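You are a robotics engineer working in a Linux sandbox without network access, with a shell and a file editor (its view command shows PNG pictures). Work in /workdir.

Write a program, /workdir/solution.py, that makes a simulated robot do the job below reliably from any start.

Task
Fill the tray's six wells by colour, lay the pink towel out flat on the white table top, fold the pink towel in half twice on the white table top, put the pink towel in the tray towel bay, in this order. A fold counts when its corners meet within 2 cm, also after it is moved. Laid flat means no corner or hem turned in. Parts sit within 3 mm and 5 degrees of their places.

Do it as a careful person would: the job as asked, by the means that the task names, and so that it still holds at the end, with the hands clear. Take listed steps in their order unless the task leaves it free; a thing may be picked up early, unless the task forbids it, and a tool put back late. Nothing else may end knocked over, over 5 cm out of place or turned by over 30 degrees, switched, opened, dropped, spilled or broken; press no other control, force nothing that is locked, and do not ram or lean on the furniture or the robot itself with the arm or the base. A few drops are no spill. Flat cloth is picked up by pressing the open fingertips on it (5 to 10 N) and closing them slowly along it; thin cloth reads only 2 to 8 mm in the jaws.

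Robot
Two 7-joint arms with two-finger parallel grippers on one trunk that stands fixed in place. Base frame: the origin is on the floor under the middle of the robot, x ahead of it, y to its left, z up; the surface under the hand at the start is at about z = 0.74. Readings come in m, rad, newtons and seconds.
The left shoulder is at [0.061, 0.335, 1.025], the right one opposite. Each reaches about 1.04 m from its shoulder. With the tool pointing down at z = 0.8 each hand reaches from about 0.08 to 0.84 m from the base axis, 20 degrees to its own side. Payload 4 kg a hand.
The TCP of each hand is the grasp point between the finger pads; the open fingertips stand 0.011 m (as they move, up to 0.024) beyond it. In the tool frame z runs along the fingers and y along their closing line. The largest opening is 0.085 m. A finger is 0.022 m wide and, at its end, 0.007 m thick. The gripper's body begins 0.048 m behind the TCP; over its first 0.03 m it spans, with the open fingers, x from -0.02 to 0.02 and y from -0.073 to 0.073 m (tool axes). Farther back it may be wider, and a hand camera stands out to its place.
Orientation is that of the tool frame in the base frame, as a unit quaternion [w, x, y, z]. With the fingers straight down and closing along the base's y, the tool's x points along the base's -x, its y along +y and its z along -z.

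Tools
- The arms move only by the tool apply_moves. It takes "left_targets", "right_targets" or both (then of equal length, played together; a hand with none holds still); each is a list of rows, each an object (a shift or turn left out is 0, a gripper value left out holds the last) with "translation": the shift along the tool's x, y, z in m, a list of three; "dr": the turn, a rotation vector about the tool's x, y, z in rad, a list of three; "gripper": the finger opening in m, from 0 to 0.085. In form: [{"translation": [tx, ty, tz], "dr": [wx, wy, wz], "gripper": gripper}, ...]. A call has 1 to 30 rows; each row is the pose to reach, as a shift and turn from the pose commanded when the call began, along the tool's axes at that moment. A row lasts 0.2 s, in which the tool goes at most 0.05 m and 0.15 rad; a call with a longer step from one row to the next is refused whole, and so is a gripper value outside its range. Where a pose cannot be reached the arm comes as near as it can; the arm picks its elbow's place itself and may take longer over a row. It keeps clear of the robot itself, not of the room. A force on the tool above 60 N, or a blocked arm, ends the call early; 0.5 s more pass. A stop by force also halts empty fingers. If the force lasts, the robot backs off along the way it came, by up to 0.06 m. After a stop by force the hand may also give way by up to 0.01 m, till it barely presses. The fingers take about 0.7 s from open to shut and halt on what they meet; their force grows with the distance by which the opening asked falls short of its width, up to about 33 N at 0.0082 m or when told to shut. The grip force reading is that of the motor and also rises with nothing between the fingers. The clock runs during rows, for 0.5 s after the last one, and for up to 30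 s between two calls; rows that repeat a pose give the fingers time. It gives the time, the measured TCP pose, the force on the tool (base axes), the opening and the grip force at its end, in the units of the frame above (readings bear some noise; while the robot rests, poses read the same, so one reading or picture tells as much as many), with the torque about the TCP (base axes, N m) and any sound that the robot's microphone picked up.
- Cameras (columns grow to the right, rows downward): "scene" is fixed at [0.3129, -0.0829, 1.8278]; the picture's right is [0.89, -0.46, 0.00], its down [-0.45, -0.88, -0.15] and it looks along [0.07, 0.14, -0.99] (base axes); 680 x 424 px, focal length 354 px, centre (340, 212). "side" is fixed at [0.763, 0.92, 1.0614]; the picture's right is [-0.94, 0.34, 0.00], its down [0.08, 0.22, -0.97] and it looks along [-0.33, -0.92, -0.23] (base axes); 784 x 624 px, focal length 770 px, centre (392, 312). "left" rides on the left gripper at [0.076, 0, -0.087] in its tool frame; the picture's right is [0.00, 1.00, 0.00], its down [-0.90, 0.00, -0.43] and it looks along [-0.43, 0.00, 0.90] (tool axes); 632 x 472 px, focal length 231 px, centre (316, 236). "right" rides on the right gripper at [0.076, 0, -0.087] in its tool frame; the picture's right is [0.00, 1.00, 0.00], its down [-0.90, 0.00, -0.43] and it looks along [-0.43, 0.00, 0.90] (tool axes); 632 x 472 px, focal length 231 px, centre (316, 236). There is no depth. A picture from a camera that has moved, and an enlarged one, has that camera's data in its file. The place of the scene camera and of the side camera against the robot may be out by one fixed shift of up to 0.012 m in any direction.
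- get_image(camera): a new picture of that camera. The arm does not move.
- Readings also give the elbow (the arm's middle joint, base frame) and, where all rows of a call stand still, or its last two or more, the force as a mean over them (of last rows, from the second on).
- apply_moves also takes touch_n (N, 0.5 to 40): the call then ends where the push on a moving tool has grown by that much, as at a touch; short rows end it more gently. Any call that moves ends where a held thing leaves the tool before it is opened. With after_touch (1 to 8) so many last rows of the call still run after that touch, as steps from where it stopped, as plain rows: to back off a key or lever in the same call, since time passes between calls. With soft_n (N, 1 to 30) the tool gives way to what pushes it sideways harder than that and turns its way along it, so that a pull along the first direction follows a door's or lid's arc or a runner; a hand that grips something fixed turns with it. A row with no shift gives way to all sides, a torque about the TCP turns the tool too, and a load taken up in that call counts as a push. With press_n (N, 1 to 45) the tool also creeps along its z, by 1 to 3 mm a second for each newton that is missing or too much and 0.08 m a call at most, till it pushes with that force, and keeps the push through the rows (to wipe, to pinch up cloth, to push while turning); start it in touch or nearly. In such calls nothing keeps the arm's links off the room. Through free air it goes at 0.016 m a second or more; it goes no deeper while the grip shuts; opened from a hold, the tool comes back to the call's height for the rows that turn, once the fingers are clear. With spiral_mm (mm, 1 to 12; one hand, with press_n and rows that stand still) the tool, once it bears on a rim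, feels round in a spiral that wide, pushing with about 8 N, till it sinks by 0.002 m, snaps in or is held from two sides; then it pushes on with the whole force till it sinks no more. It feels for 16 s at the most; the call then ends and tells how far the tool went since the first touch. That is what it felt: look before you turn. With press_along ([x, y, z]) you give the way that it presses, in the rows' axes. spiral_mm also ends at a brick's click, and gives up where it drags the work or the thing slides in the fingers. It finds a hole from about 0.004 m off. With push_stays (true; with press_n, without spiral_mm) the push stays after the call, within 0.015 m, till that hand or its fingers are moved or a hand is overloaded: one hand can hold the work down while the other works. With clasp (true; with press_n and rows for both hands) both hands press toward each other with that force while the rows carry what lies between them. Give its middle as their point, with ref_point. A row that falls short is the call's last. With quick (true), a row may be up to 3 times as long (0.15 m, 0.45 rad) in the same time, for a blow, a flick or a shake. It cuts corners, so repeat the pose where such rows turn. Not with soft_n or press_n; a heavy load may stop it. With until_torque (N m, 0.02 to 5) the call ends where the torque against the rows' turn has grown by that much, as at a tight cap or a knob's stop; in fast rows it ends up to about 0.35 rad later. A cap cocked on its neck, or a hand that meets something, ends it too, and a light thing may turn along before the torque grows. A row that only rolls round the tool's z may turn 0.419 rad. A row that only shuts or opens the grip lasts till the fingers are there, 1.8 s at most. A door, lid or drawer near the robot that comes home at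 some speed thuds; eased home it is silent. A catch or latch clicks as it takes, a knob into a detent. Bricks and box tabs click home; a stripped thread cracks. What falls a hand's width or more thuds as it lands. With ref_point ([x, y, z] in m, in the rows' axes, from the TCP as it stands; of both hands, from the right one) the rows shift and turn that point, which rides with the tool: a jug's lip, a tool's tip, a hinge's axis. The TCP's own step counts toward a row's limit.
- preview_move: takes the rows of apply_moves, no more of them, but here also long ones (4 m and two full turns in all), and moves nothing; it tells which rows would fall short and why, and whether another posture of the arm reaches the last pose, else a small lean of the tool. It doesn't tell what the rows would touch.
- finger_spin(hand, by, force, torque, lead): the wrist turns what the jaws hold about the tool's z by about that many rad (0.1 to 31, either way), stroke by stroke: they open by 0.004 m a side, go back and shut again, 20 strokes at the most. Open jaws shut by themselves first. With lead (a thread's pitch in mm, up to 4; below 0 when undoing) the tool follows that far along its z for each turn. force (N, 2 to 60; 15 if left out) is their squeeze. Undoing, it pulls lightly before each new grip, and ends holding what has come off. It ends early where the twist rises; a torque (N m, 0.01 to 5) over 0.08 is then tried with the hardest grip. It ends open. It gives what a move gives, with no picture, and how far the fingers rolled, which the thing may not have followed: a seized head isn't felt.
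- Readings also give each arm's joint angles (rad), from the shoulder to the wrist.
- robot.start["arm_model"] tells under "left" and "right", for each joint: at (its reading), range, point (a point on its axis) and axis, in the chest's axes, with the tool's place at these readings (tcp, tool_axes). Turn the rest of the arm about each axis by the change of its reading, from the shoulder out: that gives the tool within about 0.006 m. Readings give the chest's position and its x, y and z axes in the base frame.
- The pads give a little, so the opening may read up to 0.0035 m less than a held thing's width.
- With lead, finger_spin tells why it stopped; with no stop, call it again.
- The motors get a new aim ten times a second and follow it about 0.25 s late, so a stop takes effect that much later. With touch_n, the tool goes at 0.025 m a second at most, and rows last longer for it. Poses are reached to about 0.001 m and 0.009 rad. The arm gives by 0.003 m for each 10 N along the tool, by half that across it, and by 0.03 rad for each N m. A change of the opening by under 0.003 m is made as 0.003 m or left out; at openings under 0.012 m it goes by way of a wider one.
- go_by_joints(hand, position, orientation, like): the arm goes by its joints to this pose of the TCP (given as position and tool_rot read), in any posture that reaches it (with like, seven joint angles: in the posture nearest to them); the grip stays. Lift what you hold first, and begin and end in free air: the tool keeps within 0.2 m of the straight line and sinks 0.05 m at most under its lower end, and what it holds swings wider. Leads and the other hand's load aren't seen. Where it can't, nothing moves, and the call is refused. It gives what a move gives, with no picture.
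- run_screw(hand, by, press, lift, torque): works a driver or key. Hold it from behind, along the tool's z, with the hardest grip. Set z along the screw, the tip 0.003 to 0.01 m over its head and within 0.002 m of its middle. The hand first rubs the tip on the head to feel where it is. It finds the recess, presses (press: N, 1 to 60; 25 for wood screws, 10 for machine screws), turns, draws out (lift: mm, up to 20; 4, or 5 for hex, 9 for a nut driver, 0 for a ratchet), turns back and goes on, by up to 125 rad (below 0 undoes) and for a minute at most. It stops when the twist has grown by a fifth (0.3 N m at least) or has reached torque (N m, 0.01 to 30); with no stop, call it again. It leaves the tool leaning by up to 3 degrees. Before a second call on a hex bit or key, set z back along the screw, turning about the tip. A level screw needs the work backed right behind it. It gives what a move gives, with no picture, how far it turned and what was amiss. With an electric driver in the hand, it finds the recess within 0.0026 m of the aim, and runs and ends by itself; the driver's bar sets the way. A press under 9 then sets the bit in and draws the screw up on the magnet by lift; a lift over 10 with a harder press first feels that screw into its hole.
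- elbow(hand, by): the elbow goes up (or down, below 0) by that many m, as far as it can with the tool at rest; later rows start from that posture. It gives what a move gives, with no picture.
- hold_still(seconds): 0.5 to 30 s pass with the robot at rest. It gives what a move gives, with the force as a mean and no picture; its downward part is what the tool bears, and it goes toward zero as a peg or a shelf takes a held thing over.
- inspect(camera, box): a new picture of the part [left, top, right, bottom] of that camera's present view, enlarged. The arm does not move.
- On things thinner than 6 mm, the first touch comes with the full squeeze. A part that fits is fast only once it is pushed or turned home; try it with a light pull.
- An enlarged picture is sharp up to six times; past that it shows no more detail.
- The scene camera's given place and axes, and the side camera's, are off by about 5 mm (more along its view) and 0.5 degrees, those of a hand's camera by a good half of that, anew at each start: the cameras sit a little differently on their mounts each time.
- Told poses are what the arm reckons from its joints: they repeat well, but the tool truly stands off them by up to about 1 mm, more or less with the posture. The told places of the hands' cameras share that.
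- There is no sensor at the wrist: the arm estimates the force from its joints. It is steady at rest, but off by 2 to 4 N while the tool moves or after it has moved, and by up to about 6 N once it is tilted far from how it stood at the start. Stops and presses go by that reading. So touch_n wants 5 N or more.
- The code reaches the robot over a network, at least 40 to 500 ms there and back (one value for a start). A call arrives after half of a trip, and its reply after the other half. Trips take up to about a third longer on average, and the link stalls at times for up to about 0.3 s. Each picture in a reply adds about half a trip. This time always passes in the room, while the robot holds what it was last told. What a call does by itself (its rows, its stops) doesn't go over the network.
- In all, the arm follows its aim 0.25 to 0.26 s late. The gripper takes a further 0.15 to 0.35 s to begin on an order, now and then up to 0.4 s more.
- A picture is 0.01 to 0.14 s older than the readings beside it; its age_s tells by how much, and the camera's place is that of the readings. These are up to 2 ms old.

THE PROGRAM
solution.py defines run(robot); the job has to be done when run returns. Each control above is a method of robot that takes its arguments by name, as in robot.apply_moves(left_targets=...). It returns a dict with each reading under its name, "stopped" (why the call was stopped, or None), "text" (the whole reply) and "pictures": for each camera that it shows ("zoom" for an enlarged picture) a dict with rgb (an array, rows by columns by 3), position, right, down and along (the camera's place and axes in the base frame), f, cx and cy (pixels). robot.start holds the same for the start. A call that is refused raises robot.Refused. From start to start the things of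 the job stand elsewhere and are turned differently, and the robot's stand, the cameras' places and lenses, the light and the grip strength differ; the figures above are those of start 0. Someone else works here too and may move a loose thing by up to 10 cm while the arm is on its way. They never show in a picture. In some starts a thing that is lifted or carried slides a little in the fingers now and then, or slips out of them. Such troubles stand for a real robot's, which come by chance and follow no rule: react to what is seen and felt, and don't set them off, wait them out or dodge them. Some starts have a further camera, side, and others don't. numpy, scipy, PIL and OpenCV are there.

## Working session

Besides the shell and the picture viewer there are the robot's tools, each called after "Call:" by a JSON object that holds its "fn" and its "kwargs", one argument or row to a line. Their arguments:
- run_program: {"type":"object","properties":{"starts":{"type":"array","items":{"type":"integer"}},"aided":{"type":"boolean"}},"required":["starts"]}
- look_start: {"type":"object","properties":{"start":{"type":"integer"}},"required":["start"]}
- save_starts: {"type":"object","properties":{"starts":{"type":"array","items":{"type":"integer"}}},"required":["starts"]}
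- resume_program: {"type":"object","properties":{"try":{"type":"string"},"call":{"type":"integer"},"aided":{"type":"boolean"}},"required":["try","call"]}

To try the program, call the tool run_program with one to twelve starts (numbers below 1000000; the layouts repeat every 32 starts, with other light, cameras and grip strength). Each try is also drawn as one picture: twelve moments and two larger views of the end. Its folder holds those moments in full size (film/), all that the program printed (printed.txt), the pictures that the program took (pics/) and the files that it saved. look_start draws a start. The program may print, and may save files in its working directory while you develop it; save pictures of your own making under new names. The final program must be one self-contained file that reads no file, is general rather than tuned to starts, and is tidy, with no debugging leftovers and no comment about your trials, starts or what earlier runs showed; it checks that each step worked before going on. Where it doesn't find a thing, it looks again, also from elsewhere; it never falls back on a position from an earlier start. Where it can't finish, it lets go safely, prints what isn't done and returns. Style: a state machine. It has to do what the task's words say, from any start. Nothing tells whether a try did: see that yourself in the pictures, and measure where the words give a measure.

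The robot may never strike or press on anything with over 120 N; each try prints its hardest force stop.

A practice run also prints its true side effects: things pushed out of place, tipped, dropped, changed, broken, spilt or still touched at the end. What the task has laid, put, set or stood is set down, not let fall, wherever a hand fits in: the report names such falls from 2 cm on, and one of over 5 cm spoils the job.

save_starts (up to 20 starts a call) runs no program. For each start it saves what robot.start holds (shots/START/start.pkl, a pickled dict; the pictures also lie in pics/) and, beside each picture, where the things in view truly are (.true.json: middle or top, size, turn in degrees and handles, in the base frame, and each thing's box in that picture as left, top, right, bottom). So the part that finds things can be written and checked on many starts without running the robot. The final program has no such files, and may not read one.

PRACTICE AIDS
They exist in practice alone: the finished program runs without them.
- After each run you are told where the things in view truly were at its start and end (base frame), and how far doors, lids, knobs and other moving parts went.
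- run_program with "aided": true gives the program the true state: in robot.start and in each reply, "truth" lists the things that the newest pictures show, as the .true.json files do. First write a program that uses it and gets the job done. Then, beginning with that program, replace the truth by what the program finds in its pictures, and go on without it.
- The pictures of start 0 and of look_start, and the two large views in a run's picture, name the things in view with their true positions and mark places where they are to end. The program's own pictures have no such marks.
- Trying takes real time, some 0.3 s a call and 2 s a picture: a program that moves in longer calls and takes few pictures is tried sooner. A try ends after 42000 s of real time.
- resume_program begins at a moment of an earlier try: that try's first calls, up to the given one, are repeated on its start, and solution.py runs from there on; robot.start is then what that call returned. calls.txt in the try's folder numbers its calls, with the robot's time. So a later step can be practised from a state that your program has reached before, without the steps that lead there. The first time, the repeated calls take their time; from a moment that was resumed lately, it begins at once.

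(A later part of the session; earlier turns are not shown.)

Call:
{"fn": "run_program", "kwargs": {
  "starts": [104,105,106,107,108,109,110,111,112,113,114,115],
  "aided": true
}}

```text
start 104: the program ran to its end; ended at 2016 s after 1434 calls; force stops 0; side effects: none; picture: runs/104_start104/film.png
truly, at the start (base frame, m): green mask cup middle [0.614, 0.389, 0.763], turned 172.0 degrees; orange scrub pot middle [0.619, 0.221, 0.765], turned 102.0 degrees; blue toner flask middle [0.459, -0.008, 0.783], turned 112.0 degrees; black charcoal tub middle [0.595, 0.311, 0.766], turned -44.0 degrees; red balm stick middle [0.642, 0.118, 0.771], turned -128.0 degrees; purple face roller middle [0.582, -0.029, 0.796], turned -175.0 degrees; pink towel middle [0.826, 0.205, 0.758], its own corners [[0.84, 0.213, 0.743], [0.938, 0.172, 0.746], [0.719, 0.103, 0.743], [0.79, 0.336, 0.743]], 37% lying open; white table top top [0.658, -0.256, 0.74], turned 90.0 degrees; tray towel bay top [0.44, 0.225, 0.745], turned 90.0 degrees; facial tray middle [0.44, 0.269, 0.752], turned -90.0 degrees; roller holder middle [0.698, 0.393, 0.753], turned -90.0 degrees
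truly, at the end (base frame, m): green mask cup middle [0.514, 0.374, 0.768], turned 142.0 degrees; orange scrub pot middle [0.452, 0.392, 0.77], turned 132.0 degrees; blue toner flask middle [0.411, 0.35, 0.788], turned 127.0 degrees; black charcoal tub middle [0.355, 0.366, 0.771], turned -28.0 degrees; red balm stick middle [0.393, 0.398, 0.776], turned -98.0 degrees; purple face roller middle [0.462, 0.344, 0.801], turned -180.0 degrees; pink towel middle [0.514, -0.083, 0.747], its own corners [[0.579, -0.242, 0.743], [0.578, 0.076, 0.743], [0.589, 0.076, 0.743], [0.59, -0.239, 0.758]], 51% lying open; white table top top [0.658, -0.256, 0.74], turned 90.0 degrees; tray towel bay top [0.44, 0.224, 0.745], turned 90.0 degrees; folded grey t-shirt middle [0.512, -0.79, 0.769], turned -89.0 degrees; folded grey t-shirt middle [0.529, -0.785, 0.749], turned -91.0 degrees; facial tray middle [0.44, 0.268, 0.752], turned -90.0 degrees

start 105: the program ran to its end; ended at 2021 s after 1173 calls; force stops 0; side effects: none; picture: runs/104_start105/film.png
truly, at the start (base frame, m): green mask cup middle [0.501, 0.358, 0.763], turned -94.0 degrees; orange scrub pot middle [0.562, 0.266, 0.765], turned -179.0 degrees; blue toner flask middle [0.537, 0.143, 0.783], turned -68.0 degrees; black charcoal tub middle [0.49, -0.073, 0.766], turned -114.0 degrees; red balm stick middle [0.533, 0.008, 0.771], turned 6.0 degrees; purple face roller middle [0.732, 0.349, 0.796], turned 13.0 degrees; pink towel middle [0.724, 0.131, 0.759], its own corners [[0.738, 0.145, 0.743], [0.842, 0.105, 0.749], [0.62, 0.026, 0.743], [0.678, 0.263, 0.743]], 38% lying open; white table top top [0.558, -0.306, 0.74], turned 90.0 degrees; tray towel bay top [0.34,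 0.175, 0.745], turned 90.0 degrees; roller holder middle [0.598, 0.343, 0.753], turned -90.0 degrees; facial tray middle [0.34, 0.219, 0.752], turned -90.0 degrees
truly, at the end (base frame, m): green mask cup middle [0.414, 0.323, 0.768], turned -95.0 degrees; orange scrub pot middle [0.352, 0.342, 0.77], turned -150.0 degrees; blue toner flask middle [0.31, 0.301, 0.788], turned -84.0 degrees; black charcoal tub middle [0.255, 0.317, 0.771], turned -68.0 degrees; red balm stick middle [0.292, 0.348, 0.776], turned 50.0 degrees; purple face roller middle [0.361, 0.295, 0.801], turned -15.0 degrees; pink towel middle [0.495, -0.134, 0.749], its own corners [[0.335, -0.051, 0.75], [0.592, -0.061, 0.743], [0.602, -0.29, 0.743], [0.327, -0.198, 0.743]], 66% lying open; white table top top [0.558, -0.306, 0.74], turned 90.0 degrees; tray towel bay top [0.34, 0.175, 0.745], turned 90.0 degrees; folded grey t-shirt middle [0.412, -0.84, 0.769], turned -89.0 degrees; folded grey t-shirt middle [0.429, -0.835, 0.749], turned -91.0 degrees; facial tray middle [0.34, 0.219, 0.752], turned -90.0 degrees; roller holder middle [0.598, 0.343, 0.753], turned -90.0 degrees

start 106: the program ran to its end; ended at 2064 s after 1200 calls; force stops 0; side effects: none; picture: runs/104_start106/film.png
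truly, at the start (base frame, m): green mask cup middle [0.57, 0.508, 0.763], turned -27.0 degrees; orange scrub pot middle [0.576, 0.41, 0.765], turned -97.0 degrees; blue toner flask middle [0.68, 0.08, 0.783], turned -98.0 degrees; black charcoal tub middle [0.703, 0.149, 0.766], turned -10.0 degrees; red balm stick middle [0.455, 0.131, 0.771], turned -160.0 degrees; purple face roller middle [0.856, 0.376, 0.796], turned 173.0 degrees; pink towel middle [0.765, 0.29, 0.759], its own corners [[0.777, 0.297, 0.743], [0.878, 0.254, 0.746], [0.652, 0.203, 0.743], [0.741, 0.417, 0.744]], 36% lying open; white table top top [0.608, -0.156, 0.74], turned 90.0 degrees; tray towel bay top [0.39, 0.325, 0.745], turned 90.0 degrees; facial tray middle [0.39, 0.369, 0.752], turned -90.0 degrees; roller holder middle [0.648, 0.493, 0.753], turned -90.0 degrees
truly, at the end (base frame, m): green mask cup middle [0.465, 0.473, 0.768], turned -26.0 degrees; orange scrub pot middle [0.402, 0.492, 0.77], turned -82.0 degrees; blue toner flask middle [0.361, 0.451, 0.788], turned -113.0 degrees; black charcoal tub middle [0.306, 0.467, 0.771], turned 79.0 degrees; red balm stick middle [0.342, 0.499, 0.776], turned -100.0 degrees; purple face roller middle [0.412, 0.445, 0.801], turned 15.0 degrees; pink towel middle [0.4, 0.321, 0.758], its own corners [[0.466, 0.232, 0.759], [0.47, 0.251, 0.764], [0.465, 0.239, 0.748], [0.454, 0.229, 0.752]], 26% lying open; white table top top [0.608, -0.156, 0.74], turned 90.0 degrees; tray towel bay top [0.39, 0.325, 0.745], turned 90.0 degrees; facial tray middle [0.39, 0.369, 0.752], turned -90.0 degrees; folded grey t-shirt middle [0.462, -0.69, 0.769], turned -89.0 degrees; folded grey t-shirt middle [0.479, -0.685, 0.749], turned -91.0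 degrees; roller holder middle [0.648, 0.493, 0.753], turned -90.0 degrees

start 107: the program ran to its end; ended at 2029 s after 1119 calls; force stops 0; side effects: none; picture: runs/104_start107/film.png
truly, at the start (base frame, m): green mask cup middle [0.629, 0.208, 0.763], turned -115.0 degrees; orange scrub pot middle [0.619, 0.062, 0.765], turned 146.0 degrees; blue toner flask middle [0.672, -0.014, 0.783], turned 91.0 degrees; black charcoal tub middle [0.634, 0.132, 0.766], turned -161.0 degrees; red balm stick middle [0.567, -0.111, 0.771], turned 12.0 degrees; purple face roller middle [0.734, 0.315, 0.8], turned -71.0 degrees; pink towel middle [0.801, 0.131, 0.759], its own corners [[0.809, 0.145, 0.743], [0.913, 0.095, 0.748], [0.702, 0.005, 0.743], [0.768, 0.261, 0.744]], 36% lying open; white table top top [0.658, -0.356, 0.74], turned 90.0 degrees; tray towel bay top [0.44, 0.125, 0.745], turned 90.0 degrees; facial tray middle [0.44, 0.169, 0.752], turned -90.0 degrees; roller holder middle [0.734, 0.314, 0.753], turned -71.0 degrees
truly, at the end (base frame, m): green mask cup middle [0.515, 0.273, 0.768], turned -115.0 degrees; orange scrub pot middle [0.452, 0.293, 0.77], turned -170.0 degrees; blue toner flask middle [0.41, 0.25, 0.788], turned 46.0 degrees; black charcoal tub middle [0.355, 0.266, 0.771], turned -131.0 degrees; red balm stick middle [0.391, 0.299, 0.776], turned 87.0 degrees; purple face roller middle [0.462, 0.245, 0.801], turned -16.0 degrees; pink towel middle [0.516, -0.172, 0.743], its own corners [[0.667, -0.337, 0.748], [0.675, -0.029, 0.744], [0.398, -0.025, 0.743], [0.357, -0.325, 0.744]], 98% lying open; white table top top [0.658, -0.356, 0.74], turned 90.0 degrees; tray towel bay top [0.44,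 0.125, 0.745], turned 90.0 degrees; folded grey t-shirt middle [0.512, -0.89, 0.769], turned -89.0 degrees; folded grey t-shirt middle [0.529, -0.885, 0.749], turned -91.0 degrees

start 108: the program ran to its end; ended at 1986 s after 1109 calls; force stops 0; side effects: none; picture: runs/104_start108/film.png
truly, at the start (base frame, m): green mask cup middle [0.505, 0.393, 0.763], turned -90.0 degrees; orange scrub pot middle [0.569, 0.311, 0.765], turned -40.0 degrees; blue toner flask middle [0.569, 0.08, 0.783], turned 176.0 degrees; black charcoal tub middle [0.46, -0.049, 0.766], turned 107.0 degrees; red balm stick middle [0.501, 0.251, 0.771], turned 82.0 degrees; purple face roller middle [0.665, 0.413, 0.796], turned -84.0 degrees; pink towel middle [0.728, 0.18, 0.759], its own corners [[0.739, 0.187, 0.743], [0.842, 0.149, 0.748], [0.622, 0.072, 0.743], [0.695, 0.309, 0.743]], 37% lying open; white table top top [0.558, -0.256, 0.74], turned 90.0 degrees; tray towel bay top [0.34, 0.225, 0.745], turned 90.0 degrees; roller holder middle [0.598, 0.393, 0.753], turned -90.0 degrees; facial tray middle [0.34, 0.269, 0.752], turned -90.0 degrees
truly, at the end (base frame, m): green mask cup middle [0.414, 0.373, 0.768], turned -89.0 degrees; orange scrub pot middle [0.351, 0.392, 0.77], turned -25.0 degrees; blue toner flask middle [0.31, 0.35, 0.788], turned 176.0 degrees; black charcoal tub middle [0.256, 0.367, 0.771], turned 167.0 degrees; red balm stick middle [0.292, 0.399, 0.776], turned 127.0 degrees; purple face roller middle [0.362, 0.344, 0.801], turned -180.0 degrees; pink towel middle [0.35, 0.217, 0.757], its own corners [[0.416, 0.134, 0.757], [0.415, 0.125, 0.75], [0.422, 0.145, 0.748], [0.413, 0.137, 0.763]], 26% lying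 open; white table top top [0.558, -0.256, 0.74], turned 90.0 degrees; tray towel bay top [0.34, 0.224, 0.745], turned 90.0 degrees; facial tray middle [0.34, 0.268, 0.752], turned -90.0 degrees; folded grey t-shirt middle [0.412, -0.79, 0.769], turned -89.0 degrees; folded grey t-shirt middle [0.429, -0.785, 0.749], turned -91.0 degrees

start 109: the program ran to its end; ended at 2027 s after 1350 calls; force stops 0; side effects: none; picture: runs/104_start109/film.png
truly, at the start (base frame, m): green mask cup middle [0.566, 0.438, 0.763], turned -95.0 degrees; orange scrub pot middle [0.612, 0.349, 0.765], turned 128.0 degrees; blue toner flask middle [0.517, 0.057, 0.783], turned -87.0 degrees; black charcoal tub middle [0.58, 0.269, 0.766], turned 64.0 degrees; red balm stick middle [0.487, 0.005, 0.771], turned -134.0 degrees; purple face roller middle [0.729, 0.459, 0.796], turned -23.0 degrees; pink towel middle [0.798, 0.236, 0.759], its own corners [[0.811, 0.246, 0.743], [0.913, 0.222, 0.753], [0.701, 0.142, 0.743], [0.79, 0.339, 0.757]], 32% lying open; white table top top [0.608, -0.206, 0.74], turned 90.0 degrees; tray towel bay top [0.39, 0.275, 0.745], turned 90.0 degrees; roller holder middle [0.648, 0.444, 0.753], turned -90.0 degrees; facial tray middle [0.39, 0.319, 0.752], turned -90.0 degrees
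truly, at the end (base frame, m): green mask cup middle [0.464, 0.424, 0.768], turned -95.0 degrees; orange scrub pot middle [0.401, 0.442, 0.77], turned 147.0 degrees; blue toner flask middle [0.36, 0.401, 0.788], turned -87.0 degrees; black charcoal tub middle [0.304, 0.416, 0.771], turned 64.0 degrees; red balm stick middle [0.341, 0.449, 0.776], turned -14.0 degrees; purple face roller middle [0.412, 0.395, 0.801], turned 15.0 degrees; pink towel middle [0.516, -0.028, 0.744], its own corners [[0.347, 0.121, 0.743], [0.386, -0.193, 0.751], [0.667, -0.184, 0.746], [0.665, 0.126, 0.745]], 95% lying open; white table top top [0.608, -0.206, 0.74], turned 90.0 degrees; tray towel bay top [0.39, 0.275, 0.745], turned 90.0 degrees; folded grey t-shirt middle [0.462, -0.74, 0.769], turned -89.0 degrees; folded grey t-shirt middle [0.479, -0.735, 0.749], turned -91.0 degrees; facial tray middle [0.39, 0.319, 0.752], turned -90.0 degrees; roller holder middle [0.648, 0.444, 0.753], turned -90.0 degrees

start 110: the program ran to its end; ended at 2038 s after 1186 calls; force stops 0; side effects: none; picture: runs/104_start110/film.png
truly, at the start (base frame, m): green mask cup middle [0.501, 0.341, 0.763], turned -113.0 degrees; orange scrub pot middle [0.516, 0.254, 0.765], turned -119.0 degrees; blue toner flask middle [0.421, -0.048, 0.783], turned 82.0 degrees; black charcoal tub middle [0.321, -0.031, 0.766], turned 110.0 degrees; red balm stick middle [0.535, 0.073, 0.771], turned -42.0 degrees; purple face roller middle [0.688, 0.444, 0.796], turned 19.0 degrees; pink towel middle [0.746, 0.203, 0.758], its own corners [[0.758, 0.215, 0.743], [0.856, 0.173, 0.746], [0.652, 0.129, 0.743], [0.703, 0.324, 0.743]], 35% lying open; white table top top [0.558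, -0.256, 0.74], turned 90.0 degrees; tray towel bay top [0.34, 0.225, 0.745], turned 90.0 degrees; facial tray middle [0.34, 0.269, 0.752], turned -90.0 degrees; roller holder middle [0.598, 0.393, 0.753], turned -90.0 degrees
truly, at the end (base frame, m): green mask cup middle [0.415, 0.374, 0.768], turned -113.0 degrees; orange scrub pot middle [0.352, 0.393, 0.77], turned -88.0 degrees; blue toner flask middle [0.31, 0.351, 0.788], turned 97.0 degrees; black charcoal tub middle [0.255, 0.367, 0.771], turned 169.0 degrees; red balm stick middle [0.293, 0.398, 0.776], turned 33.0 degrees; purple face roller middle [0.361, 0.344, 0.801], turned 0.0 degrees; pink towel middle [0.497, -0.05, 0.754], its own corners [[0.552, -0.063, 0.748], [0.348, -0.194, 0.756], [0.609, -0.036, 0.771], [0.565, 0.035, 0.743]], 41% lying open; white table top top [0.558, -0.256, 0.74], turned 90.0 degrees; tray towel bay top [0.34, 0.224, 0.745], turned 90.0 degrees; folded grey t-shirt middle [0.412, -0.79, 0.769], turned -89.0 degrees; folded grey t-shirt middle [0.429, -0.785, 0.749], turned -91.0 degrees; facial tray middle [0.34, 0.268, 0.752], turned -90.0 degrees; roller holder middle [0.598, 0.393, 0.753], turned -90.0 degrees

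start 111: the program ran to its end; ended at 1969 s after 1422 calls; force stops 0; side effects: none; picture: runs/104_start111/film.png
truly, at the start (base frame, m): green mask cup middle [0.567, 0.241, 0.763], turned -77.0 degrees; orange scrub pot middle [0.466, 0.024, 0.765], turned -156.0 degrees; blue toner flask middle [0.713, 0.334, 0.783], turned -113.0 degrees; black charcoal tub middle [0.61, -0.098, 0.766], turned -174.0 degrees; red balm stick middle [0.589, -0.003, 0.771], turned 71.0 degrees; purple face roller middle [0.537, 0.398, 0.796], turned -180.0 degrees; pink towel middle [0.785, 0.145, 0.758], its own corners [[0.8, 0.152, 0.743], [0.883, 0.082, 0.748], [0.652, 0.069, 0.743], [0.79, 0.276, 0.744]], 37% lying open; white table top top [0.608, -0.306, 0.74], turned 90.0 degrees; tray towel bay top [0.39, 0.175, 0.745], turned 90.0 degrees; facial tray middle [0.39, 0.219, 0.752], turned -90.0 degrees; roller holder middle [0.648, 0.344, 0.753], turned -90.0 degrees
truly, at the end (base frame, m): green mask cup middle [0.464, 0.323, 0.768], turned -150.0 degrees; orange scrub pot middle [0.403, 0.342, 0.77], turned -100.0 degrees; blue toner flask middle [0.36, 0.3, 0.788], turned -142.0 degrees; black charcoal tub middle [0.306, 0.316, 0.771], turned -39.0 degrees; red balm stick middle [0.343, 0.349, 0.776], turned -101.0 degrees; purple face roller middle [0.413, 0.294, 0.801], turned -180.0 degrees; pink towel middle [0.405, 0.173, 0.757], its own corners [[0.469, 0.086, 0.751], [0.484, 0.1, 0.748], [0.461, 0.1, 0.766], [0.464, 0.086, 0.757]], 28% lying open; white table top top [0.608, -0.306, 0.74], turned 90.0 degrees; tray towel bay top [0.39, 0.174, 0.745], turned 90.0 degrees; facial tray middle [0.39, 0.218, 0.752], turned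 -90.0 degrees; folded grey t-shirt middle [0.462, -0.84, 0.769], turned -89.0 degrees; folded grey t-shirt middle [0.479, -0.835, 0.749], turned -91.0 degrees

start 112: the program ran to its end; ended at 2016 s after 1127 calls; force stops 0; side effects: none; picture: runs/104_start112/film.png
truly, at the start (base frame, m): green mask cup middle [0.559, 0.335, 0.763], turned 115.0 degrees; orange scrub pot middle [0.565, 0.212, 0.765], turned 90.0 degrees; blue toner flask middle [0.7, -0.043, 0.783], turned 0.0 degrees; black charcoal tub middle [0.637, -0.018, 0.766], turned -179.0 degrees; red balm stick middle [0.515, -0.053, 0.771], turned 52.0 degrees; purple face roller middle [0.697, 0.376, 0.796], turned 14.0 degrees; pink towel middle [0.763, 0.166, 0.758], its own corners [[0.773, 0.176, 0.743], [0.874, 0.125, 0.748], [0.655, 0.101, 0.743], [0.749, 0.292, 0.743]], 38% lying open; white table top top [0.608, -0.306, 0.74], turned 90.0 degrees; tray towel bay top [0.39, 0.175, 0.745], turned 90.0 degrees; facial tray middle [0.39, 0.219, 0.752], turned -90.0 degrees; roller holder middle [0.648, 0.343, 0.753], turned -90.0 degrees
truly, at the end (base frame, m): green mask cup middle [0.463, 0.324, 0.768], turned 116.0 degrees; orange scrub pot middle [0.402, 0.343, 0.77], turned 120.0 degrees; blue toner flask middle [0.359, 0.3, 0.788], turned -14.0 degrees; black charcoal tub middle [0.304, 0.317, 0.771], turned -60.0 degrees; red balm stick middle [0.342, 0.349, 0.776], turned 158.0 degrees; purple face roller middle [0.411, 0.294, 0.801], turned 0.0 degrees; pink towel middle [0.479, -0.12, 0.757], its own corners [[0.55, -0.096, 0.762], [0.595, 0.023, 0.749], [0.564, -0.164, 0.743], [0.329, -0.254, 0.748]], 37% lying open; white table top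 top [0.608, -0.306, 0.74], turned 90.0 degrees; tray towel bay top [0.39, 0.175, 0.745], turned 90.0 degrees; folded grey t-shirt middle [0.462, -0.84, 0.769], turned -89.0 degrees; folded grey t-shirt middle [0.479, -0.835, 0.749], turned -91.0 degrees; facial tray middle [0.39, 0.219, 0.752], turned -90.0 degrees

start 113: the program ran to its end; ended at 2023 s after 1320 calls; force stops 0; side effects: none; picture: runs/104_start113/film.png
truly, at the start (base frame, m): green mask cup middle [0.503, 0.418, 0.763], turned -94.0 degrees; orange scrub pot middle [0.483, 0.278, 0.765], turned 87.0 degrees; blue toner flask middle [0.545, -0.03, 0.783], turned -178.0 degrees; black charcoal tub middle [0.533, 0.17, 0.766], turned -114.0 degrees; red balm stick middle [0.543, 0.268, 0.771], turned -74.0 degrees; purple face roller middle [0.711, 0.409, 0.796], turned 163.0 degrees; pink towel middle [0.739, 0.198, 0.759], its own corners [[0.754, 0.204, 0.743], [0.859, 0.183, 0.75], [0.655, 0.112, 0.743], [0.723, 0.304, 0.751]], 36% lying open; white table top top [0.558, -0.256, 0.74], turned 90.0 degrees; tray towel bay top [0.34, 0.225, 0.745], turned 90.0 degrees; roller holder middle [0.598, 0.394, 0.753], turned -90.0 degrees; facial tray middle [0.34, 0.269, 0.752], turned -90.0 degrees
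truly, at the end (base frame, m): green mask cup middle [0.413, 0.374, 0.768], turned -109.0 degrees; orange scrub pot middle [0.351, 0.393, 0.77], turned 102.0 degrees; blue toner flask middle [0.31, 0.35, 0.788], turned -178.0 degrees; black charcoal tub middle [0.255, 0.368, 0.771], turned -52.0 degrees; red balm stick middle [0.291, 0.399, 0.776], turned -27.0 degrees; purple face roller middle [0.362, 0.345, 0.801], turned -180.0 degrees; pink towel middle [0.48, -0.081, 0.743], its own corners [[0.323, -0.233, 0.743], [0.331, 0.07, 0.754], [0.633, 0.076, 0.743], [0.636, -0.241, 0.748]], 100% lying open; white table top top [0.558, -0.256, 0.74], turned 90.0 degrees; tray towel bay top [0.34, 0.225, 0.745], turned 90.0 degrees; folded grey t-shirt middle [0.412, -0.79, 0.769], turned -89.0 degrees; folded grey t-shirt middle [0.429, -0.785, 0.749], turned -91.0 degrees; facial tray middle [0.34, 0.269, 0.752], turned -90.0 degrees; roller holder middle [0.598, 0.394, 0.753], turned -90.0 degrees

start 114: the program ran to its end; ended at 1549 s after 1023 calls; force stops 0; side effects: none; picture: runs/104_start114/film.png
truly, at the start (base frame, m): green mask cup middle [0.57, 0.319, 0.763], turned -73.0 degrees; orange scrub pot middle [0.598, 0.221, 0.765], turned -73.0 degrees; blue toner flask middle [0.617, 0.027, 0.783], turned -94.0 degrees; black charcoal tub middle [0.512, 0.017, 0.766], turned 38.0 degrees; red balm stick middle [0.565, 0.098, 0.771], turned 84.0 degrees; purple face roller middle [0.81, 0.39, 0.796], turned 39.0 degrees; pink towel middle [0.79, 0.198, 0.759], its own corners [[0.803, 0.211, 0.743], [0.9, 0.153, 0.748], [0.688, 0.125, 0.743], [0.773, 0.325, 0.744]], 36% lying open; white table top top [0.608, -0.256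, 0.74], turned 90.0 degrees; tray towel bay top [0.39, 0.225, 0.745], turned 90.0 degrees; facial tray middle [0.39, 0.269, 0.752], turned -90.0 degrees; roller holder middle [0.648, 0.394, 0.753], turned -90.0 degrees
truly, at the end (base frame, m): green mask cup middle [0.461, 0.375, 0.768], turned -39.0 degrees; orange scrub pot middle [0.4, 0.393, 0.77], turned -140.0 degrees; blue toner flask middle [0.358, 0.351, 0.788], turned -94.0 degrees; black charcoal tub middle [0.303, 0.367, 0.771], turned 155.0 degrees; red balm stick middle [0.339, 0.399, 0.776], turned 130.0 degrees; purple face roller middle [0.411, 0.344, 0.801], turned 180.0 degrees; pink towel middle [0.402, 0.228, 0.757], its own corners [[0.475, 0.152, 0.758], [0.465, 0.139, 0.752], [0.472, 0.157, 0.748], [0.477, 0.155, 0.765]], 26% lying open; white table top top [0.608, -0.256, 0.74], turned 90.0 degrees; tray towel bay top [0.389, 0.225, 0.745], turned 90.0 degrees; facial tray middle [0.389, 0.269, 0.752], turned -90.0 degrees; folded grey t-shirt middle [0.462, -0.79, 0.769], turned -89.0 degrees; folded grey t-shirt middle [0.479, -0.785, 0.749], turned -91.0 degrees; roller holder middle [0.648, 0.394, 0.753], turned -90.0 degrees

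start 115: the program ran to its end; ended at 2018 s after 1280 calls; force stops 0; side effects: none; picture: runs/104_start115/film.png
truly, at the start (base frame, m): green mask cup middle [0.569, 0.403, 0.763], turned -114.0 degrees; orange scrub pot middle [0.61, 0.303, 0.765], turned -62.0 degrees; blue toner flask middle [0.549, 0.084, 0.783], turned 95.0 degrees; black charcoal tub middle [0.522, 0.014, 0.766], turned 124.0 degrees; red balm stick middle [0.462, 0.086, 0.771], turned 179.0 degrees; purple face roller middle [0.769, 0.412, 0.796], turned 156.0 degrees; pink towel middle [0.76, 0.22, 0.759], its own corners [[0.77, 0.227, 0.743], [0.872, 0.189, 0.748], [0.656, 0.117, 0.743], [0.722, 0.35, 0.743]], 37% lying open; white table top top [0.608, -0.256, 0.74], turned 90.0 degrees; tray towel bay top [0.39, 0.225, 0.745], turned 90.0 degrees; facial tray middle [0.39, 0.269, 0.752], turned -90.0 degrees; roller holder middle [0.648, 0.394, 0.753], turned -90.0 degrees
truly, at the end (base frame, m): green mask cup middle [0.463, 0.374, 0.768], turned -128.0 degrees; orange scrub pot middle [0.401, 0.393, 0.77], turned -48.0 degrees; blue toner flask middle [0.359, 0.351, 0.788], turned 95.0 degrees; black charcoal tub middle [0.305, 0.366, 0.771], turned -180.0 degrees; red balm stick middle [0.341, 0.399, 0.776], turned -121.0 degrees; purple face roller middle [0.412, 0.345, 0.801], turned -180.0 degrees; pink towel middle [0.5, -0.098, 0.75], its own corners [[0.702, 0.008, 0.743], [0.472, -0.103, 0.743], [0.323, -0.222, 0.743], [0.462, -0.09, 0.748]], 48% lying open; white table top top [0.608, -0.256, 0.74], turned 90.0 degrees; tray towel bay top [0.39, 0.225, 0.745], turned 90.0 degrees; folded grey t-shirt middle [0.462, -0.79, 0.769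], turned -89.0 degrees; folded grey t-shirt middle [0.479, -0.785, 0.749], turned -91.0 degrees; facial tray middle [0.39, 0.269, 0.752], turned -90.0 degrees
```

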